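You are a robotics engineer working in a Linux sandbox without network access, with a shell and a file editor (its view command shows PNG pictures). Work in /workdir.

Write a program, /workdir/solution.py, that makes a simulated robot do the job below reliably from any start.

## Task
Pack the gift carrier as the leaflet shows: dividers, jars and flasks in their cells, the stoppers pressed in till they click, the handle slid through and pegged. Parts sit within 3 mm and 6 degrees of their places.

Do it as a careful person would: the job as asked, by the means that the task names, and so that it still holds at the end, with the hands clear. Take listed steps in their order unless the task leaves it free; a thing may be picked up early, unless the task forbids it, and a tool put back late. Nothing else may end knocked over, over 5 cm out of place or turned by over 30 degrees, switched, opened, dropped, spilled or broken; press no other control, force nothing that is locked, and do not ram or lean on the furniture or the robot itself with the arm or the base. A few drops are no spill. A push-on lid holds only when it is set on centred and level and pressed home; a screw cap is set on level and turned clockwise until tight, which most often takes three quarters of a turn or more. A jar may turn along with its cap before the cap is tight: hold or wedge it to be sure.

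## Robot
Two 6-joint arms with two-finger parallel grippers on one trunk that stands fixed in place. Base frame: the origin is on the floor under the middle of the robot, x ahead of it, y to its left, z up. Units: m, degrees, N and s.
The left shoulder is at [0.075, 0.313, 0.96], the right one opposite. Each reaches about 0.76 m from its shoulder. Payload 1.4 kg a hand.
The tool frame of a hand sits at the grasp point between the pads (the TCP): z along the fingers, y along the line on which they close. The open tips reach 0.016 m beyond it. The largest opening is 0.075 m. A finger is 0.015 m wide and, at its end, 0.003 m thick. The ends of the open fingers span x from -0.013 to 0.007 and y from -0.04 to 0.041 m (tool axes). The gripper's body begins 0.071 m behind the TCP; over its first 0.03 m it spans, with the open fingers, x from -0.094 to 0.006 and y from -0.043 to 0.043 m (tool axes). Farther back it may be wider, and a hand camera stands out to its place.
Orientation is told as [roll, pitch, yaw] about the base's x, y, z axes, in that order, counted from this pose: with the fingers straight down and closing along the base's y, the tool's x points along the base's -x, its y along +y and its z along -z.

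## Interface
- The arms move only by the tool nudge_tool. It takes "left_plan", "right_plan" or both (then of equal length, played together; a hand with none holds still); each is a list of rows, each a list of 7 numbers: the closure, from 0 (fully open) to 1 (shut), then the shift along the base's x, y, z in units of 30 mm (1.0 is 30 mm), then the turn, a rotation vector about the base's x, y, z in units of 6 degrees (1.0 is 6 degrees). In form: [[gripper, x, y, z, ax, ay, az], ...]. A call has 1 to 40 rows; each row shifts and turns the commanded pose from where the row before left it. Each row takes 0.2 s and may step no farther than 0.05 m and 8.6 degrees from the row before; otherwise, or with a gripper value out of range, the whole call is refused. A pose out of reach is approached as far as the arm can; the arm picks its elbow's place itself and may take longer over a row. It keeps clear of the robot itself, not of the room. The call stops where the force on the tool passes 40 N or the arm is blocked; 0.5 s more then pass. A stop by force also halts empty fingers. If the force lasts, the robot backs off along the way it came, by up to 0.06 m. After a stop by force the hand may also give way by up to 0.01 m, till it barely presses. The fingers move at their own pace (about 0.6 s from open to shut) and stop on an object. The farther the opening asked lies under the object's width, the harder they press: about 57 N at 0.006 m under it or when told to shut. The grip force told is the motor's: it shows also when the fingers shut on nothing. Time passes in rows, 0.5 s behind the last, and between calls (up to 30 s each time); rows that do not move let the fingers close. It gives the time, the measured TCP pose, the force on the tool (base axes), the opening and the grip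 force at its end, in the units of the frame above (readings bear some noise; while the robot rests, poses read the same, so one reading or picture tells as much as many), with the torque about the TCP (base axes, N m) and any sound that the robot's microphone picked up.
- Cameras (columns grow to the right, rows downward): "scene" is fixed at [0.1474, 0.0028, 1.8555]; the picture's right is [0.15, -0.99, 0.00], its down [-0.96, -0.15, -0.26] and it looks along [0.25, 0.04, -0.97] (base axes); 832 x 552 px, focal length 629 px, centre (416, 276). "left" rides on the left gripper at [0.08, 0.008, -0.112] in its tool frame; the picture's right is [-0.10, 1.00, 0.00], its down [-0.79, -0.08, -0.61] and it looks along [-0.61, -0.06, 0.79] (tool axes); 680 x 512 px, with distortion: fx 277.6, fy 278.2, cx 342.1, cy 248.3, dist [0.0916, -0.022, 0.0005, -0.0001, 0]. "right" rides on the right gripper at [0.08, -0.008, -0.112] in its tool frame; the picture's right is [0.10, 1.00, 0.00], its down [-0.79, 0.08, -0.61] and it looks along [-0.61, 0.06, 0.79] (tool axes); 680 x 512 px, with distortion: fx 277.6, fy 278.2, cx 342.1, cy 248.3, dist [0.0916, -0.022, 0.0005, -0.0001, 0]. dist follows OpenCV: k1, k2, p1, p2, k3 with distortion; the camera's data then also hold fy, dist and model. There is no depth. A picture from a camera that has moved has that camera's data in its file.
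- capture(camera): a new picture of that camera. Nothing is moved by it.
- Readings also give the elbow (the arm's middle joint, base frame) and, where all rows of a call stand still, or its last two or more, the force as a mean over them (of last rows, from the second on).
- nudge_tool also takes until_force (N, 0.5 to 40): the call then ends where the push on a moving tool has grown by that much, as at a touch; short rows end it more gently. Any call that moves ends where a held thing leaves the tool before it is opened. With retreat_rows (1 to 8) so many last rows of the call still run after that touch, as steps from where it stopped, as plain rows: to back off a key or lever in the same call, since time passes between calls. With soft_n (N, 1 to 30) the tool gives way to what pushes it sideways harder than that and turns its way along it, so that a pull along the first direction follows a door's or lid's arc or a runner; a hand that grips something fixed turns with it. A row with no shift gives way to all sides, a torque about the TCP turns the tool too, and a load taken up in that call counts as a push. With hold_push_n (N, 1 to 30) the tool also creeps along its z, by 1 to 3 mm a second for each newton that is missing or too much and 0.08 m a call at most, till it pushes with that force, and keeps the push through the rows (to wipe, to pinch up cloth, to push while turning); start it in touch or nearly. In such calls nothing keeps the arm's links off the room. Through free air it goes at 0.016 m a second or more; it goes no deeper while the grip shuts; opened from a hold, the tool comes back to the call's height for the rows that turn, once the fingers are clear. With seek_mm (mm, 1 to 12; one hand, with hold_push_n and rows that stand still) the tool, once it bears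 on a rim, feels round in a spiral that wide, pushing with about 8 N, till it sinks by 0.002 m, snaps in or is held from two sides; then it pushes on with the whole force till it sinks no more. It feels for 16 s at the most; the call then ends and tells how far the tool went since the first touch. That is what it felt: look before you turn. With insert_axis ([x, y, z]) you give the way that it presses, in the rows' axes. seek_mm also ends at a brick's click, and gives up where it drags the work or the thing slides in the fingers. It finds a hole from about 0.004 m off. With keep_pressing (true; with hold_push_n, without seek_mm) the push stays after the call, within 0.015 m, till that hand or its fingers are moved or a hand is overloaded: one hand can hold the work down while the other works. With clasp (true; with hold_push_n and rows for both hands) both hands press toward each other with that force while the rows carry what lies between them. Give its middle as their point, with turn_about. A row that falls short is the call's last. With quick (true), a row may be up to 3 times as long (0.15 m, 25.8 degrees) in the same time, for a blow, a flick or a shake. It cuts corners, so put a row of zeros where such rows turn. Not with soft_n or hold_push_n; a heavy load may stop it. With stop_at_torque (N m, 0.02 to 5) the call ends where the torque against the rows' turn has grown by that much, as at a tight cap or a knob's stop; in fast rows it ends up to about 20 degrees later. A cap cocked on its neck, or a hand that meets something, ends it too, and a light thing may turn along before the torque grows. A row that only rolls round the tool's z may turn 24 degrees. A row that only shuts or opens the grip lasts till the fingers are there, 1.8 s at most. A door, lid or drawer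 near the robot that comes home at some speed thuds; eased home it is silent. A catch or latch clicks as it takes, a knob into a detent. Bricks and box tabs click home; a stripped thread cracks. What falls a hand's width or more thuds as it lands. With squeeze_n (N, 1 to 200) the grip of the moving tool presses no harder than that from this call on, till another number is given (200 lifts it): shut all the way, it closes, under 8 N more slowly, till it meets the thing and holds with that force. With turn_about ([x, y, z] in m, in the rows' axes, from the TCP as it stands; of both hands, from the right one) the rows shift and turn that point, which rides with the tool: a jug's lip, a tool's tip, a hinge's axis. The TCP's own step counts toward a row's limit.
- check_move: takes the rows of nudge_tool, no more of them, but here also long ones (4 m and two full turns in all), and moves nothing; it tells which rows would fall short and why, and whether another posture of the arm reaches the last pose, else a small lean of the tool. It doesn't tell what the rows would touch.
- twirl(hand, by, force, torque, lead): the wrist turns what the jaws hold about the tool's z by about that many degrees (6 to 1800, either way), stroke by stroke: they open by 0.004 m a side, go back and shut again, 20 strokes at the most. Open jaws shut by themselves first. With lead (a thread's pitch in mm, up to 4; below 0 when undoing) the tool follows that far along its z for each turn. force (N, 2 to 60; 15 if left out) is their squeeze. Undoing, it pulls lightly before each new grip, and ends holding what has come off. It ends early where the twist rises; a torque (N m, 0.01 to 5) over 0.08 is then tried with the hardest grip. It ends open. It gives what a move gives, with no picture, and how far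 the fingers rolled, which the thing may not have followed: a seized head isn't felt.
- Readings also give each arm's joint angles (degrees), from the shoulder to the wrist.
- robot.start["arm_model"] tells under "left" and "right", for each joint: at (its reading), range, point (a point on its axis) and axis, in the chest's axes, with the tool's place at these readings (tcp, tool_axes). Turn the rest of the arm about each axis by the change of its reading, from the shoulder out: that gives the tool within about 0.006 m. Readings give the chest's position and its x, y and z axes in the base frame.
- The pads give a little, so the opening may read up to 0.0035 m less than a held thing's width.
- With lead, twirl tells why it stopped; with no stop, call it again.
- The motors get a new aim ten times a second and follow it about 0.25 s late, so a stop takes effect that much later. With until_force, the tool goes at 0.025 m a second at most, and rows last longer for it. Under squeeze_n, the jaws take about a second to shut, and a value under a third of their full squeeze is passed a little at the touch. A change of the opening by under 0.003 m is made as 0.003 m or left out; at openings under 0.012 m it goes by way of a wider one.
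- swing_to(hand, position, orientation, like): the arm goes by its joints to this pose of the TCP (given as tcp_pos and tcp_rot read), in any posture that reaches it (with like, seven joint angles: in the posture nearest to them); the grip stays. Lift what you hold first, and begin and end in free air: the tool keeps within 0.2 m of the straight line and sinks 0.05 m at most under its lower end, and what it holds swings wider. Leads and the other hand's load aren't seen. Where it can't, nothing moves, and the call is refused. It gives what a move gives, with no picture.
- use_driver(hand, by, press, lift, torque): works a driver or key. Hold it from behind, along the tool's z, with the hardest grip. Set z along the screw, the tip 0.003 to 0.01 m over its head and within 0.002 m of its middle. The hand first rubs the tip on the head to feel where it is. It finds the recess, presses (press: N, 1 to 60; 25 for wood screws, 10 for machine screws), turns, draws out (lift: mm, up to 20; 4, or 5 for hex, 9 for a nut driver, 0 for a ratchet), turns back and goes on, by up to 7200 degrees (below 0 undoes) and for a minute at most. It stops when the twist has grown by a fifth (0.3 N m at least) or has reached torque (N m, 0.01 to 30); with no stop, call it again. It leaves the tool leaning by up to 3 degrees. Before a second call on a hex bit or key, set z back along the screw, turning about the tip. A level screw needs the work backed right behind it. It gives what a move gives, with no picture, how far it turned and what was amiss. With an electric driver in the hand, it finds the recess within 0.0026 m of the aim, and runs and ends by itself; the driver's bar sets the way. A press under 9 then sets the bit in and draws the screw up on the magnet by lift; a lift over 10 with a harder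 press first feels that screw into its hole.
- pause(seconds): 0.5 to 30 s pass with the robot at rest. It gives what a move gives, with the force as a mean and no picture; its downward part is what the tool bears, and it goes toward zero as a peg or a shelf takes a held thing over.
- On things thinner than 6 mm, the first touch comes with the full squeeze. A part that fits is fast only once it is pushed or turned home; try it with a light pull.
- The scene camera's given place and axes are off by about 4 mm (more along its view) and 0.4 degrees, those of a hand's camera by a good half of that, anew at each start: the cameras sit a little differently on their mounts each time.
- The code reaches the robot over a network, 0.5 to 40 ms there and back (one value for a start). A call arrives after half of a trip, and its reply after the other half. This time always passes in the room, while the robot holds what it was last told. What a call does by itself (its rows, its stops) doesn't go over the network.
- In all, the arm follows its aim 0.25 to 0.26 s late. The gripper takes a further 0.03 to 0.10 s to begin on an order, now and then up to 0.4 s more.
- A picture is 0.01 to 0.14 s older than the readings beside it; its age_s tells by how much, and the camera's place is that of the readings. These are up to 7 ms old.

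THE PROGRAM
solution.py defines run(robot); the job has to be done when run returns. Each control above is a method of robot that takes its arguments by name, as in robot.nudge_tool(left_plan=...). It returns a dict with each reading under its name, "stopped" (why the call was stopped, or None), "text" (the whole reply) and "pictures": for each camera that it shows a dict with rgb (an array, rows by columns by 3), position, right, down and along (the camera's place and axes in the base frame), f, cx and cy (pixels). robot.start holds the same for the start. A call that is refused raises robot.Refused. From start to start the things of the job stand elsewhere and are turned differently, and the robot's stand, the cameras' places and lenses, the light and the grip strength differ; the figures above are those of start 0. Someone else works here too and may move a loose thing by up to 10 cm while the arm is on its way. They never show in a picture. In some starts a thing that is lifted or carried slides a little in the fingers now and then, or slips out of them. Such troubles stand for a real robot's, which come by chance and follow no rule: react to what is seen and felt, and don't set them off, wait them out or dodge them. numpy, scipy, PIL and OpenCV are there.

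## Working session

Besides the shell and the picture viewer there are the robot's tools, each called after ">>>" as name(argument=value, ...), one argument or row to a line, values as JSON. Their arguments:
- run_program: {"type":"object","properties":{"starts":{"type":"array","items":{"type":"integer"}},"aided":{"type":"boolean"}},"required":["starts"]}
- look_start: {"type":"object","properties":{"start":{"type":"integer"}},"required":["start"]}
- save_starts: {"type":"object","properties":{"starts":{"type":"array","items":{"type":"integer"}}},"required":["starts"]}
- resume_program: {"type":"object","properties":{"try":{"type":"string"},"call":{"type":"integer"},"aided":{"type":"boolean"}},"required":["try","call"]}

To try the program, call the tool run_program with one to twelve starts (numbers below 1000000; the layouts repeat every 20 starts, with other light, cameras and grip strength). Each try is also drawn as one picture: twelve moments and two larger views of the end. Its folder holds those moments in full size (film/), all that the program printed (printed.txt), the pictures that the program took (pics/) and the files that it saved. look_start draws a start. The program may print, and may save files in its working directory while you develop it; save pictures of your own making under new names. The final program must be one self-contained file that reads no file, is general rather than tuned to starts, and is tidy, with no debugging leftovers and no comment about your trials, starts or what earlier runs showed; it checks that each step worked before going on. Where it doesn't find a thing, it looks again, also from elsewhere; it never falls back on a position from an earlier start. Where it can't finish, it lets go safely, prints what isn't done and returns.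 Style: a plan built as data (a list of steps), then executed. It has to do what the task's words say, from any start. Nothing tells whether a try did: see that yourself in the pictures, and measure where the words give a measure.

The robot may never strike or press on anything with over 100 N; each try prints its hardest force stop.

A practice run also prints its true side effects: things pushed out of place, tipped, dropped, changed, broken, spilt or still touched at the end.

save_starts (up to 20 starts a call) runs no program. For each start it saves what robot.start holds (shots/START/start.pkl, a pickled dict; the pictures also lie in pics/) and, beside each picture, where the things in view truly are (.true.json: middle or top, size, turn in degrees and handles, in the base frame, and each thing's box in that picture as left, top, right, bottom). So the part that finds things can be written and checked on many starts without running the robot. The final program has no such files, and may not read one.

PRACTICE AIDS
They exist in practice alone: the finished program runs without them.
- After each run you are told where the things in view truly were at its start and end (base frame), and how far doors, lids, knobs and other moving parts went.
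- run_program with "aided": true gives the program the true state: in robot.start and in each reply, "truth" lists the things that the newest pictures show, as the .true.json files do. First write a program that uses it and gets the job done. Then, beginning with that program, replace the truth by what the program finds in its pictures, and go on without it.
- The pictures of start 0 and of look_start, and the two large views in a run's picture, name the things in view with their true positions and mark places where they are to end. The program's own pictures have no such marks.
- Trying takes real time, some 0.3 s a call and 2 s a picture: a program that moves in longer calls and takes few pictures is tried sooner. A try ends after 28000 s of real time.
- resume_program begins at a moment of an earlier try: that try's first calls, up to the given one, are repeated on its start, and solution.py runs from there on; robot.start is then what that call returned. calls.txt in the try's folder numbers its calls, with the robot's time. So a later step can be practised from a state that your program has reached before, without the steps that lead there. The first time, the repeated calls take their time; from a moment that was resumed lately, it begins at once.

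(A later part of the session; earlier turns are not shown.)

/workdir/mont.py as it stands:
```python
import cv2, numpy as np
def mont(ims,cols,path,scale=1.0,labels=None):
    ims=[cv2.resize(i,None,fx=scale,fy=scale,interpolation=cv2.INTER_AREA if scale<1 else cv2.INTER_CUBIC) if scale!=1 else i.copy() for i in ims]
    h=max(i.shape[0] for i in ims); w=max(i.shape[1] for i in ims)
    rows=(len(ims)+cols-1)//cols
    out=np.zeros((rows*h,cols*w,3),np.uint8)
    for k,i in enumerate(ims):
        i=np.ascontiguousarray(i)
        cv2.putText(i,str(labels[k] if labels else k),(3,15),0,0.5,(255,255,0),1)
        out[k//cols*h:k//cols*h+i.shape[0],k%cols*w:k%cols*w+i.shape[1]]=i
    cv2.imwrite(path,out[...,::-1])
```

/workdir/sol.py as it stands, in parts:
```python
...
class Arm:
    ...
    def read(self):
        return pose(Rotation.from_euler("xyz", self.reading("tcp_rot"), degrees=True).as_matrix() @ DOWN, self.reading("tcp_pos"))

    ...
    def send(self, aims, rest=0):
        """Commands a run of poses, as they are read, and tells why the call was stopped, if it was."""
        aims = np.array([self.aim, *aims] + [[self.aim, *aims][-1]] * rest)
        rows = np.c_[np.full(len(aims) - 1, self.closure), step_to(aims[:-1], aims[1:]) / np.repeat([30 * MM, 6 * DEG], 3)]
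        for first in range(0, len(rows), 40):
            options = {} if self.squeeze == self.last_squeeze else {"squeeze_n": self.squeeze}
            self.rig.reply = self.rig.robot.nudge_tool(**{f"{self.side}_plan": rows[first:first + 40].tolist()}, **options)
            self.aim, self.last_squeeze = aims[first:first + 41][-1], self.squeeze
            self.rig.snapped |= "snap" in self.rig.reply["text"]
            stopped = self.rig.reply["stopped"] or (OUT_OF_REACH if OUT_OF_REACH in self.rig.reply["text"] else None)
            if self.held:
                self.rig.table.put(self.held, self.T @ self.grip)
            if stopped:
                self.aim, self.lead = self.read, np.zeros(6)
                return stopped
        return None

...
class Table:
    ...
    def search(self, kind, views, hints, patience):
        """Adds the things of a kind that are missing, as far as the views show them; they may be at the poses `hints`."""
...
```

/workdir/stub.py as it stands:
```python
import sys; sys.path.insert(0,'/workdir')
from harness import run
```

```bash
cd /workdir; python - <<'E'
import glob,cv2,numpy as np,json
from mont import mont
run='056_start132'
fs=[f for f in sorted(glob.glob('runs/%s/pics/*.png'%run),key=lambda f:int(f.split('/')[-1].split('_')[0])) if not f.split('/')[-1].startswith('000')]
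caps={int(l.split()[0]):f for l,f in zip([l for l in open('runs/%s/calls.txt'%run) if 'capture' in l],fs)}
want=[506,507,513,514,520,521,592,598,626,627,743,744,750,751,919,920,1045,1046]
ims=[cv2.resize(cv2.imread(caps[c])[90:330,220:460,::-1],(280,280),interpolation=cv2.INTER_CUBIC) for c in want]
mont(ims,6,'v/x.jpg',labels=['%d %s'%(c,caps[c].split('_')[-1][:-4]) for c in want])
E
```

```text
(no output)
```

View /workdir/v/x.jpg

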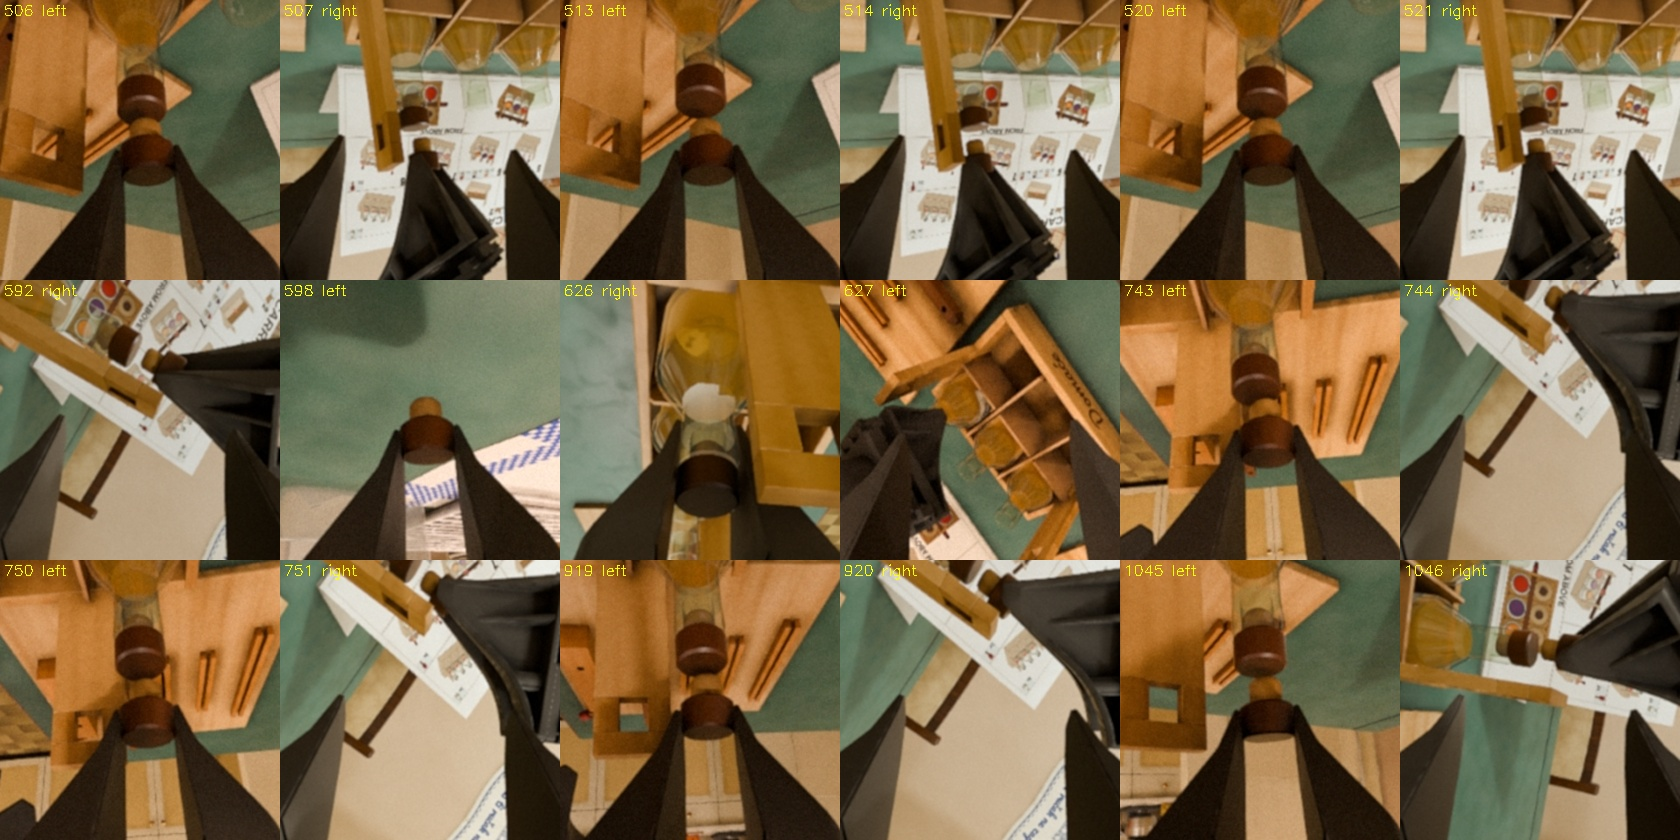

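```bash
cd /workdir; sed -n '455,494p' runs/056_start132/calls.txt | tr '\n' ';' | sed 's/nudge_tool/n/g; s/capture/C/g'; echo; cat src/k_plan.py src/i_rig.py
```

```text
455 630.5 s n;456 636.5 s n;457 636.5 s C;458 638.1 s n;459 638.1 s C;460 639.3 s n;461 640.4 s n;462 641.5 s n;463 642.4 s n;464 643.3 s n;465 644.2 s n;466 645.1 s n;467 646.2 s n;468 647.1 s n;469 648.9 s n;470 657.5 s n;471 659.0 s n;472 663.2 s n;473 663.2 s C;474 663.2 s C;475 664.7 s n;476 665.8 s n;477 666.7 s n;478 667.6 s n;479 668.6 s n;480 669.5 s n;481 670.4 s n;482 671.3 s n;483 672.4 s n;484 674.9 s n;485 676.2 s n;486 679.8 s n;487 680.7 s n;488 681.8 s n;489 685.8 s n;490 695.2 s n;491 695.3 s C;492 697.3 s n;493 697.3 s C;494 698.4 s n;
# ---------------------------------------------------------------- choosing grips

BACK_OFF = 56 * MM


class Stand:
    """A pose at which a thing is taken or left; it comes and goes along `way`.

    `choices` are the poses that will do for the hand, with the play of the open fingers on each side and a cost.
    A thing may be let go some millimetres `short` of its place. A card may be taken `askew` by some degrees, for it gives
    in its rack, and what can roll may be taken some millimetres `aside`. At the far end of its way it is turned by `swing` degrees.
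    """

    def __init__(self, T, way, plays=(10, 7, 4.5), short=(), askew=(), aside=(), swing=0):
        self.T, self.way, self.swing = T, np.asarray(way, float), swing
        hinge = pose(p=47 * MM * EZ)
        poses = ([T] + [moved(T, unit(way) * each * MM) for each in short]
                 + [T @ hinge @ pose(turn(EX * each * DEG)) @ inverse(hinge) for each in askew]
                 + [moved(T, unit(np.cross(EZ, T[:3, 2])) * each * MM) for each in aside])
        self.choices = [(each, play * MM, rank + 0.5 * tight) for rank, each in enumerate(poses) for tight, play in enumerate(plays)]

    def has_on_its_way(self, thing):
        offset = thing.middle - carry(self.T, thing.kind.middle[None])[0]
        aside = offset - unit(self.way) * np.clip(offset @ unit(self.way), 0, norm(self.way))
        return norm(aside) < 8 * MM and norm(step_to(thing.twin_near(self.T), self.T)[3:]) < 15 * DEG

    def lift(self, T, side):
        """The motion that takes a thing from one of the choices to the far end of its way."""
        return pose(turn(EZ * self.swing * SIDES[side] * DEG), self.T[:3, 3] + self.way) @ pose(p=-T[:3, 3])


class Hold:
    """A way to have the hand on a thing at a stand: the thing's pose, the fingers' play and what it costs."""

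    def __init__(self, T, play, cost):
        self.T, self.play, self.cost = T, play, cost


def backed(tools, distance):
    return tools @ pose(p=-distance * EZ)


def comfort(arm, tools, widths, play, lift, around, own, daring):
    """What it costs an arm to have its hand at each of a stack of poses on a thing, which comes or goes by the motion `lift`.

    The hand has to be clear of the solids `around`, less `daring`, and of the thing's `own` while it is open.
    """
    far = lift @ tools
    stages = [(tools, 0, around), (tools, play, around + own), (backed(tools, BACK_OFF / 2), play, around + own),
              (backed(tools, BACK_OFF), play, around + own), (far, 0, around)]
    way = (far - tools)[:, :3, 3]
    stages += [(moved(tools, way * share), 0, around) for share in np.linspace(0, 1, int(norm(way).min() / 0.025) + 2)[1:-1]]
    angles = np.array([arm.chain.solve(stage[0]) for stage in stages])
    slack = arm.chain.slack(angles).min(axis=0)
    off_axis = norm(arm.chain.frames(angles[0])[1][:, 4, :2] - arm.chain.base[:2])
    live = np.flatnonzero((slack > 2 * DEG) & (off_axis > 0.11))
    room, cost = np.full(len(tools), np.inf), np.full(len(tools), np.inf)
    for q, (_, spare, solids) in zip(angles, stages):
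        if len(live):
            balls = arm.balls(q[live], np.minimum(widths[live] + 2 * spare, OPEN))
            room[live] = np.minimum(room[live], solids.gap(*balls, most=10 * MM).min(axis=-1))
            live = live[room[live] > -daring]
    cost[live] = (3 * np.exp(-room[live] / (2 * MM)) + 2 * np.exp(-slack[live] / (6 * DEG))
                  + 0.8 * angle_between(tools[live, :3, 2], -EZ) ** 2 + 0.3 * (angles[0, live, 4:] ** 2) @ [1, 0.3])
    return cost


def holds(rig, arm, thing, stand, grips, widths, daring=0.0):
    """For each grip: the best way for an arm to have it on a thing at a stand. What is on its way in is not turned round."""
    kind, around, own = thing.kind, rig.surroundings(thing), thing.solids + rig.table.riders(thing)
    twins = inverse(thing.twin_near(stand.T)) @ thing.T[None] if thing is arm.held and stand.has_on_its_way(thing) else kind.twins
    best = [Hold(stand.T, 0, np.inf)] * len(grips)
    for T, play, price in stand.choices:
        tools = T @ twins @ grips[:, None]
        costs = np.full(tools.shape[:2], np.inf)
        worth_it = (tools[..., 2, 2] < 0) & np.array([[hold.cost > price + 1.5] for hold in best])
        if worth_it.any():
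            costs[worth_it] = price + comfort(arm, tools[worth_it], widths[np.nonzero(worth_it)[0]], play,
                                              stand.lift(T, arm.side), around, own.at(T @ inverse(thing.twin_near(T))), daring)
        best = [Hold(T @ twins[row.argmin()], play, row.min()) if row.min() < hold.cost else hold for hold, row in zip(best, costs)]
    return best


def free_spots(rig, thing, count):
    """Places on the table or a board, well apart, with room for a thing and a hand, and the room of each."""
    table, size = rig.table, thing.kind.radius
    solids = table.solids(thing) + table.fittings
    level = cv2.morphologyEx(np.uint8(table.ground < BOARD), cv2.MORPH_GRADIENT, np.ones((3, 3))) == 0
    room, headroom = (
        cv2.distanceTransform(np.uint8(mask & (solids.gap(AREA + (table.ground + height)[..., None] * EZ, most=6 * MM) > 3 * MM)),
                              cv2.DIST_L2, 5) * CELL for mask, height in ((table.open & level, 6 * MM), (table.open, 36 * MM)))
    reach = np.array([np.abs(norm(AREA[..., :2] - arm.chain.base[:2]) - 0.37) for arm in rig.arms.values()])
    worth = np.where(room > min(size, 30 * MM) + 6 * MM, np.minimum(room, size + 15 * MM) + 0.7 * np.minimum(headroom, 0.11), -9)
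    for place in table.bad_spots:
        worth[norm(AREA[..., :2] - place[:2]) < size + 20 * MM] = -9
    for number in range(count):
        cell = np.unravel_index(np.argmax(worth - 0.3 * [*reach, *[reach.max(axis=0)] * 2][number % 4]), worth.shape)
        if worth[cell] > 0:
            yield AREA[cell] + table.ground[cell] * EZ, room[cell]
        worth[norm(AREA - AREA[cell]) < size + 40 * MM] = -9


def stopovers(rig, thing):
    """Stands at which a thing can be put down to be taken anew, each with a cost."""
    kind = thing.kind
    table, solids = rig.table, rig.table.solids(thing) + rig.table.fittings
    for place, room in free_spots(rig, thing, 8):
        for rest in kind.stopovers:
            upright = kind.round and rest[2, 2] > 0.9
            for yaw in [0] if upright else np.arange(0, 360 if kind.round else 180, 30) * DEG:
                T = pose(turn(yaw * EZ), place) @ moved(rest, -carry(rest, kind.middle[None])[0] * [1, 1, 0])
                under = cell_of(carry(T, kind.core))
                if (table.open[under] & (table.ground[under] == place[2])).all() and solids.gap(carry(T, kind.skin) + 5 * MM * EZ).min() > 4 * MM:
                    yield Stand(T, 35 * MM * EZ, (9,)), 2 + 4 * (kind.filled and not upright) + 2 * np.exp(-room / (40 * MM))


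def shared(giver, kind, grip, width, costs):
    """The `costs` of the other hand's grips, for each twin of a card; infinite where the giver's hand, in its grip, is in the way."""
    middles, radii, spread = giver.rig.other(giver).hand
    tools, solids = kind.twins @ kind.grips[:, None], (giver.body + finger_solids(width + ROOM)).at(grip)
    room = solids.gap(carry(np.array([tools, backed(tools, BACK_OFF)]), middles + ROOM * spread), radii).min(axis=(0, -1))
    return np.where(room > ROOM, costs[:, None], np.inf)


def first_leg(rig, thing, way_out, goal):
    """The arm, the grip, the hold and the next stand on the cheapest way to bring a thing to its goal.

    For a thing that has been shunned before, very tight holds will do, and a card may be passed from hand to hand.
    """
    kind, arms = thing.kind, list(rig.arms.values())
    askew = np.array([5, 10, 15]) * np.sign(thing.T[0, 1]) if kind.tint is CARD and thing.T[2, 2] > 0.9 and not thing.step else ()
    here = Stand(thing.T, way_out, (7.5, 3.5), askew=askew, aside=(3.5, -3.5) if kind.round and abs(thing.T[2, 2]) < 0.7 else ())
    for daring in (0, 3 * MM, 6 * MM)[:2 + bool(thing.shunned)]:
        stands, tolls, found = [here, goal], [0, 0], []
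        for more in ([], stopovers(rig, thing))[:1 if thing.step or kind.tint is CARD or kind.shape is CARRIER else 2]:
            for stand, toll in more:
                stands.append(stand)
                tolls.append(toll)
            found += [[holds(rig, arm, thing, stand, kind.grips, kind.widths, daring) for arm in arms] for stand in stands[len(found):]]
            costs = np.array([[[hold.cost for hold in row] for row in rows] for rows in found])
            costs[0] += thing.handicap
            legs = np.array([(costs + cost + kind.costs).min(axis=(1, 2)) + toll + 0.1 for cost, toll in zip(costs, tolls)])
            total, before = dijkstra(legs, indices=1, return_predecessors=True)
            if total[0] < 8 or not np.isfinite(costs[0]).any():
                break
        if before[0] >= 0:
            arm, grip = np.unravel_index((costs[0] + costs[before[0]] + kind.costs).argmin(), costs.shape[1:])
            return arms[arm], grip, found[0][arm][grip], stands[before[0]]
        if kind.tint is CARD and thing.shunned and daring:
            ways = [(costs[0, arm, grip] + shared(arms[arm], kind, kind.grips[grip], kind.widths[grip], costs[1, 1 - arm]).min(), arm, grip)
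                    for arm, grip in np.argwhere(np.isfinite(costs[0]))]
            cost, arm, grip = min(ways, default=(np.inf, 0, 0))
            if np.isfinite(cost):
                return arms[arm], grip, found[0][arm][grip], goal
    thing.shunned += 1
    raise NoWay(f"no way to handle the {kind.name}")


def meeting(rig, giver, goal):
    """Where the other hand can take a card over, in a grip that will do at its goal: the giver's angles, the grip and a twin."""
    thing, taker, draw, count = giver.held, rig.other(giver), rig.draw, 40000
    kind, around = thing.kind, rig.surroundings(thing)
    costs = np.array([hold.cost for hold in holds(rig, taker, thing, goal, kind.grips, kind.widths)])
    costs = shared(giver, kind, inverse(giver.grip), giver.opening, costs)
    poses = pose(turn(draw.normal(0, 2, (count, 3))), draw.uniform([0.3, -0.2, 0.92], [0.55, 0.2, 1.12], (count, 3)))
    grips, twins = np.unravel_index(draw.choice(np.argsort(costs, axis=None)[:12], count), costs.shape)
    costs, twins = costs[grips, twins], kind.twins[twins]
    tools = {giver: poses @ inverse(giver.grip), taker: poses @ twins @ kind.grips[grips]}
    q = {arm: arm.chain.solve(np.stack([tool, backed(tool, BACK_OFF)], 1)) for arm, tool in tools.items()}
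    slack = np.min([arm.chain.slack(q[arm]) for arm in q], axis=(0, 2))
    for k in np.argsort(costs - np.minimum(slack, 25 * DEG) / (5 * DEG))[:400]:
        if slack[k] > 6 * DEG and np.isfinite(costs[k]) and all(
                arm.clearance(q[arm][k], around + rig.other(arm).solids(q[rig.other(arm)][k, 0]), ROOM).min() > 0.7 * ROOM for arm in q):
            return q[giver][k, 0], grips[k], twins[k]
    raise NoWay(f"the {kind.name} cannot be handed over")


def vantage(rig, arm, points, across, solids, screens):
    """Joint angles from which a hand's camera sees the points well, looking along the axis `across` if it can."""
    count, draw, centre = 20000, rig.draw, points.mean(axis=0)
    bearing, rise, roll, pitch = draw.uniform([-180, 8, -180, -28], [180, 70, 180, 4], (count, 4)).T[..., None] * DEG
    distance = draw.uniform(0.16, 0.42, (count, 1))
    along_ray = turn(bearing * EZ) @ turn((np.pi / 2 + rise) * EY) @ turn(roll * EZ)
    cameras = pose(along_ray @ turn(pitch * EX), centre - distance * along_ray[..., 2])
    q = arm.chain.solve(cameras @ inverse(arm.chain.mount))
    worth = (0.25 + np.abs(along_ray[..., 2] @ across) ** 2) / distance[:, 0] - 0.5 * norm(np.nan_to_num(q - arm.q) * JOINT_COST)
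    live = np.flatnonzero((arm.chain.slack(q) > 7 * DEG) & (np.abs(q[:, 4]) < 65 * DEG)
                          & (norm(arm.chain.frames(q)[1][:, 4, :2] - arm.chain.base[:2]) > 0.12))
    batches = np.array_split(live[np.argsort(-worth[live])], len(live) // 300 + 1)
    live = list(itertools.islice((k for batch in batches for k in batch[arm.clearance(q[batch], solids, OPEN) > 1.4 * ROOM]), 80))
    if not len(live):
        raise NoWay(f"the {arm.side} camera cannot get a view")
    return q[max(live, key=lambda k: worth[k] * (1 - screens.hides(points, cameras[k, :3, 3]).mean()) ** 2)]


def side_view(rig, arm, thing, tool):
    """Joint angles not far from a pose of the tool, from which the camera sees a thing from one side, past the shut fingers."""
    shifts = rig.draw.uniform([-60, -60, -45], [30, 60, 0], (120, 3)) * MM
    tools, points, screens = tool @ pose(p=shifts), carry(thing.T, thing.kind.probes), rig.table.screens(thing)
    q, fingers = arm.chain.solve(tools), finger_solids(0)
    room = np.min([arm.clearance(q, rig.obstacles(arm), opening) for opening in (0, OPEN / 2, OPEN)], axis=0)
    live = np.flatnonzero((arm.chain.slack(q) > 4 * DEG) & (room > 0.8 * ROOM))

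    def worth(k):
        hidden = (screens + fingers.at(tools[k])).hides(points, (tools[k] @ arm.chain.mount)[:3, 3])
        return (1 - hidden.mean()) * (0.04 + abs(shifts[k, 1] + 8 * MM * SIDES[arm.side])) / (0.2 + norm(shifts[k]))

    if not len(live):
        raise NoWay(f"there is no room beside the {thing.kind.name}")
    return q[max(live, key=worth)]


def berth_for_carrier(rig, carrier):
    """The pose, square and near the robot, to which the carrier can be slid, or its own if that is as good."""
    table = rig.table
    around = table.solids(carrier) + table.fittings
    outline = carrier.kind.skin[(carrier.kind.skin[:, 2] < 30 * MM) & (np.abs(carrier.kind.skin[:, :2]) > [0.1, 0.07]).any(axis=1)]
    x, y, yaw = np.meshgrid(np.arange(0.30, 0.5, 0.01), carrier.T[1, 3] + np.arange(-0.06, 0.061, 0.006), np.arange(-105, -74, 5) * DEG)
    poses = np.r_[carrier.T[None], pose(turn(yaw.reshape(-1, 1) * EZ), np.c_[x.ravel(), y.ravel(), np.full(x.size, TABLE)])]
    poses = poses[(poses[:, 0, 3] > table.edge + 0.088) | (np.arange(len(poses)) == 0)]
    gaps = around.gap(carry(poses, outline[::3])).min(axis=1)
    cost = (((poses[:, 0, 3] - 0.36) / 0.04) ** 2 + (poses[:, 1, 3] / 0.15) ** 2 + ((heading(poses[:, :3, 0]) / DEG + 90) / 8) ** 2
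            + 6 * np.exp(-gaps / (8 * MM)))
    cost[0] -= 1.5
    for k in np.argsort(cost):
        passed = stepped(carrier.T, step_to(carrier.T, poses[k]) * np.linspace(0, 1, 12)[:, None])
        if k == 0 or around.gap(carry(passed, outline)).min() > min(6 * MM, gaps[0] - 2 * MM):
            return poses[k] if k else None


# ---------------------------------------------------------------- the robot in its room

STATIONS = np.array([
    [37, -89, 77, 94, -6, 37], [35, -55, 44, 93, -35, -105], [62, -80, 93, 85, -36, -79], [37, -111, 125, 76, -54, -98],
    [-25, -118, 102, 92, 10, 60], [-43, -108, 114, 41, -4, -95], [-14, -97, 90, 85, -2, -26], [-10, -73, 68, 91, 9, -38],
    [-34, -57, 45, 86, 9, -101], [-39, -58, 48, 88, 2, 107], [-34, -77, 92, 77, 63, 98], [34, -72, 67, 75, -3, 104]]) * DEG
TRUNK = box((-400, 145), (-420, 420), (0, 925)) + box((-400, 128), (-128, 128), (0, 1108))
UNSEEN_ROOM = box((-400, 2000), (-2000, 2000), (0, 945)) + box((610, 2000), (-2000, 2000), (0, 1100))


class Rig:
    """The robot with what it knows of its surroundings."""

    def __init__(self, robot):
        self.robot, self.reply = robot, robot.start
        self.draw = np.random.default_rng(0)
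        self.arms = {side: Arm(self, side) for side in SIDES}
        self.table = self.overhead = self.last_trouble = None
        self.surveyed = self.reviewed = self.snapped = False
        self.tried = collections.Counter()

    @property
    def holder(self):
        return next((arm for arm in self.arms.values() if arm.held), None)

    def other(self, arm):
        return next(each for each in self.arms.values() if each is not arm)

    def surroundings(self, *but):
        return TRUNK + (self.table.room + self.table.fittings + self.table.solids(*but) if self.table else UNSEEN_ROOM)

    def obstacles(self, arm):
        other = self.other(arm)
        return self.surroundings(arm.held) + other.solids(other.q)

    def station(self, arm, number=0):
        """Joint angles from which a hand's camera sees the table; the first of them is out of the way."""
        s = SIDES[arm.side]
        return STATIONS[number] * [s, 1, 1, 1, s, s]

    def look(self, name):
        view = View(name, self.robot.capture(camera=name)["pictures"][name],
                    {side: (arm.read, arm.opening) for side, arm in self.arms.items()})
        if name in self.arms:
            arm = self.arms[name]
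            read = view.T @ inverse(arm.chain.given_mount)
            arm.offsets.append(step_to(read, arm.read))
            view.hands[name] = stepped(read, np.median(arm.offsets, axis=0)), arm.opening
            view.T = arm.chain.camera(view.hands[name][0])
        elif self.overhead is not None:
            view.T = self.overhead
        self.mask(view)
        return view

    def mask(self, view):
        pieces = []
        for side, arm in self.arms.items():
            read, opening = view.hands[side]
            if side == view.name:
                pieces += arm.pieces(view.T @ inverse(arm.chain.mount), opening)[:-6]
            else:
                pieces += arm.pieces(arm.chain.place(arm.chain.true_angles(read)), opening)
        view.cover(pieces)

    def tour(self):
        """Pictures of the table from above and from the stations of each free arm; later tours vary the stations."""
        views, arms = [], [arm for arm in self.arms.values() if not arm.held]
        for arm in arms:
            self.park(arm)
        for arm in arms:
            for number in [*range(1, len(STATIONS)), 0]:
                variation = self.draw.uniform(-1, 1, 6) * [5, 1, 1, 4, 6, 8] * DEG * bool(self.table and number)
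                with contextlib.suppress(NoWay):
                    arm.travel(self.station(arm, number) + variation, OPEN if number % 2 == 0 else 0.0)
                    views.append(self.look(arm.side))
        return views + [self.look("scene")]

    def calibrate(self, views):
        """Works out the errors of the arms and cameras from the views of a tour, and with them the table."""
        chains = {side: arm.chain for side, arm in self.arms.items()}
        seats = {side: camera_seat(chain, [view for view in views if view.name == side]) for side, chain in chains.items()}
        for side, chain in chains.items():
            chain.errors = np.r_[ERROR_MEAN[:12], seats[side][0], np.zeros(6)]
        for view in views[:-1]:
            view.T = chains[view.name].camera(view.hands[view.name][0])
            self.mask(view)
        calibration = Calibration(chains, views, seats)
        calibration.adjust([30, 30, 20, 10, 10, 5, 5, 3, 2, 2, 1, 1, 0.7, 0.7, 0.5])
        green = tint_map(views, GREEN, AREA + BOARD * EZ)
        boards = [[shape, find_board(shape, side, views, green).T, BOARD] for shape, side in ((GLASS_BOARD, 1), (CARD_BOARD, -1))]
        calibration.adjust([4, 4, 3, 3, 2, 2, 1.5, 1.5, 1, 1, 1, 1], boards)
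        for view in views:
            self.mask(view)
        self.overhead = views[-1].T
        self.table = Table(views, [T for _, T, _ in boards], calibration.points[calibration.sure])

    def park(self, arm):
        if norm(arm.q - self.station(arm)) > 10 * DEG:
            arm.travel(self.station(arm), OPEN, rest=0)
```

```bash
cd /workdir; python - <<'E'
import glob,re,collections,numpy as np
n=0
for f in sorted(glob.glob('runs/0[3-5]*/dev.txt')):
    L=open(f).read().split('\n')
    for i,l in enumerate(L):
        if ' pick ' in l and 'divider' in l:
            m=re.search(r'up (\S+) .*lean (\S+) tilt (\S+) cost (\S+)',l)
            if not m: continue
            up,lean,tilt,cost=map(float,m.groups()); n+=1
            if up>.98 and (tilt-abs(lean)>0.9 or cost>2.4):
                op=next((m for m in L[i+1:i+7] if 'opening' in m),'')
                print(f.split('/')[1],l[5:],'|',op[6:], 'askew~%.0f'%np.degrees(np.arccos(min(1,np.cos(np.radians(tilt))/np.cos(np.radians(lean))))))
print(n)
E
```

```text
033_start61  pick short divider right at 554.9 -255.1 798.1 up 0.99 grip -38.2 0.0 50.0 lean -14 tilt 16 cost 3.6 play 7.5 |   opening 2.2 52.9 askew~8
035_start45  pick long divider right at 598.9 -367.6 798.0 up 1.00 grip -49.5 0.0 50.0 lean -0 tilt 10 cost 2.4 play 7.5 |   opening 2.1 55.2 askew~10
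035_start48  pick long divider right at 597.3 -276.8 797.5 up 1.00 grip -49.9 0.0 50.0 lean -7 tilt 8 cost 1.9 play 7.5 |   opening 1.9 60.2 askew~4
035_start49  pick long divider right at 547.1 -249.3 797.8 up 1.00 grip -49.9 0.0 50.0 lean -7 tilt 9 cost 1.5 play 7.5 |   opening 2.3 52.9 askew~6
035_start52  pick long divider right at 550.4 -275.0 798.5 up 1.00 grip -49.9 0.0 50.0 lean -7 tilt 9 cost 1.5 play 7.5 |   opening 2.1 55.1 askew~6
037_start63  pick long divider right at 488.9 -297.2 798.4 up 1.00 grip -49.5 0.0 50.0 lean -0 tilt 1 cost 0.4 play 7.5 |   opening 1.9 57.0 askew~1
037_start68  pick long divider right at 602.7 -274.4 797.4 up 1.00 grip -49.9 0.0 50.0 lean -7 tilt 9 cost 1.7 play 7.5 |   opening 2.2 59.9 askew~6
040_start67  pick long divider right at 591.6 -352.2 797.9 up 1.00 grip -49.9 0.0 50.0 lean -7 tilt 9 cost 1.6 play 7.5 |   opening 2.1 57.7 askew~6
040_start69  pick long divider right at 550.8 -252.7 798.2 up 1.00 grip -49.9 0.0 50.0 lean -7 tilt 9 cost 1.5 play 7.5 |   opening 2.0 52.7 askew~6
040_start72  pick long divider right at 544.8 -264.5 798.9 up 1.00 grip -49.9 0.0 50.0 lean -7 tilt 9 cost 1.5 play 7.5 |   opening 2.1 55.3 askew~6
040_start74  pick long divider right at 598.3 -285.7 797.6 up 1.00 grip -49.9 0.0 50.0 lean -7 tilt 12 cost 2.4 play 7.5 |   opening 2.1 51.3 askew~10
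041_start75  pick long divider right at 554.8 -238.9 799.2 up 1.00 grip -49.5 0.0 50.0 lean -0 tilt 1 cost 0.6 play 7.5 |   opening 2.1 52.8 askew~1
041_start77  pick long divider right at 593.4 -140.8 797.6 up 1.00 grip -51.2 0.0 53.9 lean -14 tilt 17 cost 2.5 play 7.5 |   opening 2.0 53.0 askew~10
041_start78  pick long divider left at 390.3 111.5 795.9 up 1.00 grip -48.7 0.0 53.9 lean 7 tilt 8 cost 0.7 play 7.5 |   opening 2.5 51.1 askew~4
041_start79  pick long divider right at 584.7 -297.8 797.8 up 1.00 grip -49.5 0.0 50.0 lean -0 tilt 5 cost 1.4 play 7.5 |   opening 2.1 56.1 askew~5
041_start80  pick long divider right at 605.2 -204.8 798.4 up 1.00 grip -49.9 0.0 50.0 lean -7 tilt 12 cost 2.5 play 7.5 |   opening 2.2 56.8 askew~10
041_start81  pick long divider right at 600.8 -248.4 798.0 up 1.00 grip -49.9 0.0 50.0 lean -7 tilt 12 cost 2.9 play 7.5 |   opening 2.2 52.8 askew~10
041_start81  pick short divider right at 551.6 -252.7 797.7 up 1.00 grip -37.9 0.0 50.0 lean -7 tilt 10 cost 1.5 play 7.5 |   opening 2.2 53.0 askew~7
042_start77  pick short divider right at 496.0 -146.0 798.0 up 0.99 grip -38.2 0.0 50.0 lean -14 tilt 16 cost 0.3 play 7.5 |   opening 2.0 52.5 askew~8
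044_start85  pick long divider right at 599.6 -360.9 799.2 up 1.00 grip -49.5 0.0 50.0 lean -0 tilt 10 cost 2.4 play 7.5 |   opening 2.0 54.7 askew~10
044_start87  pick long divider right at 595.1 -354.4 797.9 up 1.00 grip -49.9 0.0 50.0 lean -7 tilt 9 cost 1.6 play 7.5 |   opening 2.2 57.6 askew~6
044_start88  pick long divider right at 600.3 -273.9 797.4 up 1.00 grip -49.9 0.0 50.0 lean -7 tilt 8 cost 1.9 play 7.5 |   opening 2.2 59.4 askew~4
044_start89  pick long divider right at 543.2 -247.7 798.1 up 1.00 grip -49.9 0.0 50.0 lean -7 tilt 9 cost 1.5 play 7.5 |   opening 2.0 53.3 askew~6
045_start92  pick long divider right at 541.1 -261.8 798.2 up 1.00 grip -49.9 0.0 50.0 lean -7 tilt 9 cost 1.5 play 7.5 |   opening 2.1 55.2 askew~6
045_start94  pick long divider right at 595.1 -294.3 799.0 up 1.00 grip -49.5 0.0 50.0 lean -0 tilt 10 cost 2.4 play 7.5 |   opening 2.1 50.6 askew~10
045_start95  pick long divider right at 549.1 -236.1 798.3 up 1.00 grip -49.5 0.0 50.0 lean -0 tilt 1 cost 0.6 play 7.5 |   opening 2.0 53.6 askew~1
045_start97  pick long divider right at 598.2 -143.3 798.1 up 1.00 grip -51.2 0.0 53.9 lean -14 tilt 17 cost 2.5 play 7.5 |   opening 2.1 53.2 askew~10
048_start100  pick long divider right at 595.3 -207.9 797.8 up 1.00 grip -49.9 0.0 50.0 lean -7 tilt 12 cost 2.5 play 7.5 |   opening 1.9 56.8 askew~10
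048_start101  pick long divider right at 602.2 -245.3 798.1 up 1.00 grip -49.9 0.0 50.0 lean -7 tilt 12 cost 2.9 play 7.5 |   opening 2.1 53.0 askew~10
048_start105  pick long divider right at 601.8 -367.6 798.4 up 1.00 grip -49.5 0.0 50.0 lean -0 tilt 10 cost 2.4 play 7.5 |   opening 2.2 54.5 askew~10
048_start99  pick long divider right at 587.5 -293.2 797.8 up 1.00 grip -49.5 0.0 50.0 lean -0 tilt 5 cost 1.4 play 7.5 |   opening 2.1 56.1 askew~5
049_start107  pick long divider right at 597.0 -340.8 798.0 up 1.00 grip -49.9 0.0 50.0 lean -7 tilt 9 cost 1.6 play 7.5 |   opening 2.1 57.3 askew~6
049_start108  pick long divider right at 596.3 -276.2 797.6 up 1.00 grip -49.9 0.0 50.0 lean -7 tilt 9 cost 1.8 play 7.5 |   opening 2.2 60.6 askew~6
049_start109  pick long divider right at 549.7 -250.0 798.0 up 1.00 grip -49.9 0.0 50.0 lean -7 tilt 9 cost 1.5 play 7.5 |   opening 2.0 53.7 askew~6
049_start112  pick long divider right at 543.8 -267.7 798.2 up 1.00 grip -49.9 0.0 50.0 lean -7 tilt 9 cost 1.5 play 7.5 |   opening 2.0 55.0 askew~6
049_start114  pick long divider right at 602.2 -285.9 797.6 up 1.00 grip -49.5 0.0 50.0 lean -0 tilt 10 cost 2.4 play 7.5 |   opening 2.1 50.8 askew~10
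051_start115  pick long divider right at 548.6 -243.5 798.3 up 1.00 grip -49.5 0.0 50.0 lean -0 tilt 1 cost 0.6 play 7.5 |   opening 2.2 53.0 askew~1
051_start117  pick long divider right at 595.0 -138.0 798.2 up 1.00 grip -51.2 0.0 53.9 lean -14 tilt 17 cost 2.5 play 7.5 |   opening 2.2 53.0 askew~10
051_start117  pick short divider left at 546.1 -140.8 797.4 up 1.00 grip -39.6 0.0 49.6 lean -42 tilt 43 cost 3.4 play 7.5 |   opening 2.4 52.8 askew~10
051_start117  pick short divider right at 497.8 -143.9 797.7 up 0.99 grip -38.2 0.0 50.0 lean -14 tilt 16 cost 0.3 play 7.5 |   opening 2.7 53.2 askew~8
051_start119  pick long divider right at 593.8 -297.1 797.9 up 1.00 grip -49.5 0.0 50.0 lean -0 tilt 5 cost 1.4 play 7.5 |   opening 2.2 56.1 askew~5
051_start120  pick long divider right at 606.0 -215.0 798.0 up 1.00 grip -49.9 0.0 50.0 lean -7 tilt 12 cost 2.5 play 7.5 |   opening 2.1 56.7 askew~10
051_start120  pick short divider right at 556.8 -218.0 797.6 up 1.00 grip 27.4 0.0 50.0 lean -21 tilt 22 cost 0.7 play 7.5 |   opening 2.1 57.0 askew~7
051_start121  pick long divider right at 597.7 -252.3 797.8 up 1.00 grip -49.9 0.0 50.0 lean -7 tilt 12 cost 2.9 play 7.5 |  askew~10
051_start121  pick long divider right at 599.4 -250.2 795.7 up 1.00 grip -13.2 0.0 53.9 lean -14 tilt 20 cost 3.5 play 7.5 |   opening 2.2 52.4 askew~14
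051_start121  pick short divider right at 547.7 -256.5 797.7 up 1.00 grip -37.9 0.0 50.0 lean -7 tilt 9 cost 1.5 play 7.5 |   opening 2.2 52.6 askew~6
051_start122  pick short divider right at 366.7 -24.2 795.7 up 1.00 grip -37.9 0.0 50.0 lean -7 tilt 8 cost 0.2 play 7.5 |   opening 2.2 54.7 askew~4
052_start117  pick short divider right at 497.8 -143.9 797.7 up 0.99 grip -38.2 0.0 50.0 lean -14 tilt 16 cost 0.3 play 7.5 |   opening 2.2 52.4 askew~8
055_start125  pick long divider right at 608.0 -368.9 798.3 up 1.00 grip -49.5 0.0 50.0 lean -0 tilt 10 cost 2.4 play 7.5 |   opening 2.0 54.6 askew~10
055_start125  pick short divider right at 563.4 -362.7 798.7 up 0.99 grip -37.9 0.0 50.0 lean -7 tilt 7 cost 2.5 play 7.5 |   opening 2.0 55.0 askew~0
055_start127  pick long divider right at 593.7 -354.4 797.7 up 1.00 grip -49.9 0.0 50.0 lean -7 tilt 9 cost 1.6 play 7.5 |   opening 2.0 58.5 askew~6
055_start128  pick long divider right at 597.9 -270.3 797.6 up 1.00 grip -49.9 0.0 50.0 lean -7 tilt 8 cost 1.8 play 7.5 |   opening 2.0 60.1 askew~4
247
```

```bash
cd /workdir; cp stub.py solution.py; echo '{"troubles":3,"until":7}' > cfg.json
```

```text
(no output)
```

>>> run_program(
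  starts=[132,137],
  aided=true,
)

```text
start 132: the program ran to its end; ended at 1444 s after 684 calls; force stops 0; side effects: none; picture: runs/059_start132/film.png
truly, at the start (base frame, m): gift carrier middle [0.432, 0.008, 0.846], turned -101.0 degrees; long card divider middle [0.543, -0.265, 0.798], turned -90.0 degrees; carrier handle middle [0.393, -0.265, 0.787], turned -90.0 degrees; small ajvar jar middle [0.401, 0.248, 0.818], turned -88.0 degrees; brandy flask middle [0.509, 0.43, 0.827], turned 147.0 degrees; small plum butter jar middle [0.409, 0.441, 0.818], turned -108.0 degrees; brandy flask middle [0.514, 0.328, 0.827], turned -86.0 degrees; small apricot jar middle [0.414, 0.322, 0.818], turned -86.0 degrees; brandy flask middle [0.501, 0.206, 0.827], turned -61.0 degrees; short card divider middle [0.493, -0.265, 0.798], turned -90.0 degrees; handle peg middle [0.35, -0.397, 0.777], turned -11.0 degrees; short card divider middle [0.445, -0.265, 0.798], turned -90.0 degrees; handle peg middle [0.309, -0.382, 0.777], turned -58.0 degrees; flask stopper middle [0.294, 0.121, 0.773], turned -115.0 degrees; flask stopper middle [0.329, 0.317, 0.784], turned -86.0 degrees; flask stopper middle [0.334, 0.229, 0.784], turned -86.0 degrees
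truly, at the end (base frame, m): gift carrier middle [0.522, 0.027, 0.846], turned -97.0 degrees; long card divider middle [0.543, -0.265, 0.798], turned -90.0 degrees; carrier handle middle [0.393, -0.265, 0.787], turned -90.0 degrees; small ajvar jar middle [0.401, 0.248, 0.818], turned -88.0 degrees; brandy flask middle [0.509, 0.43, 0.827], turned 147.0 degrees; small plum butter jar middle [0.409, 0.441, 0.818], turned -108.0 degrees; brandy flask middle [0.514, 0.328, 0.827], turned -86.0 degrees; small apricot jar middle [0.414, 0.322, 0.818], turned -86.0 degrees; brandy flask middle [0.501, 0.206, 0.827], turned -61.0 degrees; short card divider middle [0.493, -0.265, 0.798], turned -90.0 degrees; handle peg middle [0.35, -0.397, 0.777], turned -11.0 degrees; short card divider middle [0.445, -0.265, 0.798], turned -90.0 degrees; handle peg middle [0.309, -0.382, 0.777], turned -58.0 degrees; flask stopper middle [0.294, 0.121, 0.773], turned -115.0 degrees; flask stopper middle [0.329, 0.317, 0.784], turned -86.0 degrees; flask stopper middle [0.334, 0.229, 0.784], turned -86.0 degrees
no carrier
undone [0, 1, 2, 3, 4, 5, 6, 7, 8, 9, 10, 11, 12, 13, 14] calls 684 real 875

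start 137: the program ran to its end; ended at 626 s after 405 calls; force stops 0; side effects: none; picture: runs/059_start137/film.png
truly, at the start (base frame, m): gift carrier middle [0.469, 0.138, 0.846], turned -95.0 degrees; long card divider middle [0.599, -0.143, 0.798], turned -87.0 degrees; carrier handle middle [0.45, -0.151, 0.787], turned -87.0 degrees; small ajvar jar middle [0.468, 0.332, 0.818], turned -90.0 degrees; brandy flask middle [0.598, 0.55, 0.827], turned 123.0 degrees; small plum butter jar middle [0.444, 0.625, 0.788], turned 4.0 degrees; brandy flask middle [0.564, 0.398, 0.827], turned 90.0 degrees; small apricot jar middle [0.468, 0.42, 0.818], turned -90.0 degrees; brandy flask middle [0.567, 0.314, 0.827], turned 12.0 degrees; short card divider middle [0.549, -0.146, 0.798], turned -87.0 degrees; handle peg middle [0.401, -0.279, 0.777], turned 21.0 degrees; short card divider middle [0.502, -0.148, 0.798], turned -87.0 degrees; flask stopper middle [0.34, 0.501, 0.773], turned -37.0 degrees; flask stopper middle [0.523, 0.482, 0.783], turned -167.0 degrees; flask stopper middle [0.338, 0.353, 0.774], turned 8.0 degrees; preserves board middle [0.483, 0.42, 0.771], turned -90.0 degrees
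truly, at the end (base frame, m): gift carrier middle [0.407, 0.13, 0.846], turned -90.0 degrees; long card divider middle [0.407, 0.13, 0.794], turned -90.0 degrees; carrier handle middle [0.454, -0.15, 0.787], turned -87.0 degrees; small ajvar jar middle [0.468, 0.332, 0.818], turned -90.0 degrees; small plum butter jar middle [0.444, 0.625, 0.788], turned 4.0 degrees; brandy flask middle [0.439, 0.063, 0.823], turned -24.0 degrees; small apricot jar middle [0.468, 0.42, 0.818], turned -90.0 degrees; brandy flask middle [0.441, 0.13, 0.823], turned -6.0 degrees; short card divider middle [0.407, 0.097, 0.794], turned -180.0 degrees; handle peg middle [0.403, -0.278, 0.777], turned 20.0 degrees; handle peg middle [0.512, -0.248, 0.777], turned 150.0 degrees; flask stopper middle [0.34, 0.501, 0.773], turned -37.0 degrees; flask stopper middle [0.439, 0.063, 0.883], turned -104.0 degrees; divider board middle [0.496, -0.148, 0.778], turned -87.0 degrees; gift carrier leaflet middle [0.768, 0.104, 0.893], turned -96.0 degrees; preserves board middle [0.483, 0.42, 0.771], turned -90.0 degrees
0@87 the carrier is not where it was best_fit<locate<anchor<look<check
undone [7, 8, 9, 10, 11, 12, 13, 14] calls 405 real 421
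```

```bash
cd /workdir; cat runs/059_start132/dev.txt | cut -c1-170 | head -60; ls runs/059_start132; cat t93.py
```

```text
   0 STEP -2 finding the parts
  50 NOT done -2 t 98 real 98 
  50 STEP -2 finding the parts
  99    fit long divider rrlrrrrs 0.66 n1378 d -0.0 -0.2 0.6 -0.0 -0.0 0.0 
  99    fit short divider rrlrrrrs 0.60 n988 d -0.9 -0.1 -0.5 0.0 1.1 -0.0 
  99    fit short divider rrrrlrrs 0.65 n939 d 0.3 0.1 -1.1 0.0 -0.6 -0.0 
  99    fit handle rrrrrlrs 0.62 n2054 d -0.2 0.1 -0.1 0.0 -0.0 0.1 
  99    fit ajvar jar llllllrl 0.57 n1383 d -0.4 0.1 -0.1 -0.4 0.0 0.0 
  99    fit plum butter jar llllllll 0.63 n1303 d -0.3 0.6 -0.3 -0.2 -0.2 -0.0 
  99    fit flask llrlllrl 0.45 n1525 d -0.6 -0.0 0.1 -0.0 0.0 0.0 
  99    fit flask llllllrs 0.49 n1344 d -0.3 -0.3 0.1 -0.0 0.1 -0.0 
  99    fit flask llllllls 0.53 n1322 d -0.4 0.6 -0.3 -0.2 0.0 -0.0 
  99    fit apricot jar llllllll 0.53 n1305 d -0.3 0.4 -0.5 -0.5 -0.0 -0.0 
  99    fit peg rrrrrrrr 0.59 n756 d -0.5 0.5 0.6 0.1 -0.2 0.6 
  99    fit peg rrrrrrrr 0.59 n741 d 0.0 0.8 -0.1 0.1 0.0 -0.4 
  99    fit stopper llllllll 0.69 n553 d -0.3 0.6 -0.6 -0.3 -0.8 0.0 
  99    fit stopper llllllll 0.66 n408 d -0.6 -0.3 -2.2 -0.8 -0.0 -0.0 
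  99    fit stopper lllrllll 0.65 n768 d -0.7 -1.0 -0.7 0.2 1.4 -0.0 
  99 NOT done -2 t 224 real 158 
  99 STEP -2 finding the parts
 146    fit long divider rlrrrrsr 0.67 n1367 d -0.5 -0.4 0.0 0.0 -0.1 -0.0 
 146    fit short divider rrlrrrls 0.66 n881 d 0.2 -0.4 1.2 0.0 -0.1 0.2 
 146    fit short divider rrrlrrrs 0.66 n908 d 0.0 -0.5 0.9 -0.0 0.7 0.1 
 146    fit handle rrrrrlrs 0.64 n2031 d 0.1 -0.4 0.4 0.1 -0.0 -0.1 
 146    fit ajvar jar llllllrl 0.57 n1376 d 0.4 -0.8 0.3 -0.0 -0.2 0.0 
 146    fit plum butter jar llllllls 0.59 n1401 d -0.3 -0.6 0.4 -0.2 -0.3 -0.0 
 146    fit flask llrlllls 0.51 n1494 d -0.3 -0.1 0.8 0.3 0.2 -0.0 
 146    fit flask llrsllll 0.54 n991 d -0.2 -0.4 0.7 0.1 0.2 -0.0 
 146    fit flask lllllsrl 0.53 n1237 d -0.6 0.1 0.1 -0.2 0.1 -0.0 
 146    fit apricot jar llllllls 0.55 n1303 d 0.4 -0.8 -0.1 0.0 -0.0 0.0 
 146    fit peg rrrrrrrr 0.57 n718 d -0.0 -0.2 0.3 0.1 -0.2 -0.5 
 146    fit peg rrrrrrrr 0.60 n725 d -0.4 0.0 -0.5 -0.1 -0.2 1.5 
 146    fit stopper llllllrl 0.70 n510 d 0.0 -1.2 -0.2 -0.0 0.0 -0.0 
 146    fit stopper  0.00 n0 d 0.0 0.0 0.0 0.0 0.0 0.0 
 146    fit stopper llllllrl 0.70 n773 d 0.5 0.3 0.4 0.1 -0.2 0.0 
 146 NOT done -2 t 320 real 209 
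 146 STEP -2 finding the parts
 195    fit long divider rrlrrrrs 0.65 n1298 d 0.4 0.1 -0.5 0.0 -0.1 0.2 
 195    fit short divider rrlrrrsl 0.66 n968 d -0.9 0.6 0.6 0.0 -1.3 -0.4 
 195    fit short divider rrrlrrls 0.64 n925 d -0.1 0.3 -0.3 -0.0 -0.7 0.0 
 195    fit handle rrrlrrrs 0.61 n1969 d -0.2 0.1 -0.2 0.0 -0.0 0.1 
 195    fit ajvar jar llllllll 0.59 n1353 d -0.2 0.7 0.1 0.0 0.1 0.0 
 195    fit plum butter jar llllllls 0.64 n1300 d 0.4 0.3 0.0 -0.1 0.2 -0.0 
 195    fit flask llllrlrl 0.48 n1515 d -0.3 0.6 -0.1 -0.2 0.0 0.0 
 195    fit flask lllllrsl 0.51 n1330 d 0.4 0.2 -0.5 0.0 -0.2 0.0 
 195    fit flask llllllls 0.53 n1364 d 0.6 -0.2 -0.0 -0.1 0.1 -0.0 
 195    fit apricot jar llllllll 0.55 n1375 d 0.3 0.5 0.3 0.1 -0.1 0.0 
 195    fit peg rrrrrrrr 0.62 n751 d -0.0 -0.1 -0.2 0.2 -0.4 1.3 
 195    fit peg rrrrrrrr 0.62 n753 d 0.2 -0.6 -0.1 -0.1 0.1 -0.4 
 195    fit stopper llllllll 0.69 n554 d 0.2 1.2 0.2 -0.1 -0.6 0.0 
 195    fit stopper llllllls 0.76 n759 d 0.1 0.6 -0.5 -0.1 -0.8 0.0 
 195    fit stopper llllllll 0.70 n532 d 0.0 0.8 -0.6 -0.7 -0.6 0.0 
 195 NOT done -2 t 420 real 265 
 195 STEP -2 finding the parts
 244    fit long divider rlrrrsrl 0.70 n1370 d -0.3 -0.1 0.7 -0.1 0.7 -0.1 
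 244    fit short divider rrrlrrsl 0.64 n949 d 0.6 -0.5 -0.1 -0.0 0.4 0.2 
 244    fit short divider rrrrrrlr 0.62 n838 d 0.7 -0.9 -0.7 -0.1 0.3 -0.3 
 244    fit handle rrrrrrrr 0.67 n1927 d 0.6 -0.3 -0.9 -0.2 -0.0 -0.1 
 244    fit ajvar jar llllllll 0.59 n1288 d -0.2 0.3 -0.5 0.3 0.2 0.0 
 244    fit plum butter jar llllllsr 0.66 n1338 d -0.2 0.3 -0.4 0.2 0.0 0.0 
calls.txt
ck146.pkl
ck195.pkl
ck244.pkl
ck293.pkl
ck342.pkl
ck391.pkl
ck440.pkl
ck487.pkl
ck50.pkl
ck536.pkl
ck585.pkl
ck632.pkl
ck681.pkl
ck99.pkl
dev.txt
film
film.png
log.pkl
pics
printed.txt
solution.py
tour146.pkl
tour195.pkl
tour244.pkl
tour293.pkl
tour342.pkl
tour391.pkl
tour440.pkl
tour487.pkl
tour536.pkl
tour585.pkl
tour632.pkl
tour681.pkl
tour99.pkl
"""which known loose things does a saved tour keep, and why"""
import sys,pickle,harness,sol,glob,time
from sol import *
for f in sys.argv[1:]:
    rig,V=pickle.load(open(f,'rb')); harness.upgrade(rig); tb=rig.table; [v.cache.pop("tones",0) for v in V]; tb.follow_boards(V); out=[]
    for t in [t for t in tb.things if not t.step and t.kind.shape is not CARRIER and not rig.holder]:
        sc=tb.screens(t); vs=best_views(t.kind,t.T,V,sc,8)
        try: s=locate(rig,t,vs)
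        except Lost: out.append(t.kind.name[:5]+' lost'); continue
        ht=has_tint(t.kind,t.T,vs,sc); tb.lose(t); fi=tb.fits_in(t.kind,t.T); tb.regain(t)
        if s<t.kind.sure-0.04 or not ht or not fi: out.append('%s %.2f tint %d fits %d at %s'%(t.kind.name[:5],s,ht,fi,(t.middle*1000).round()))
    print(f[5:],out,flush=True)
```

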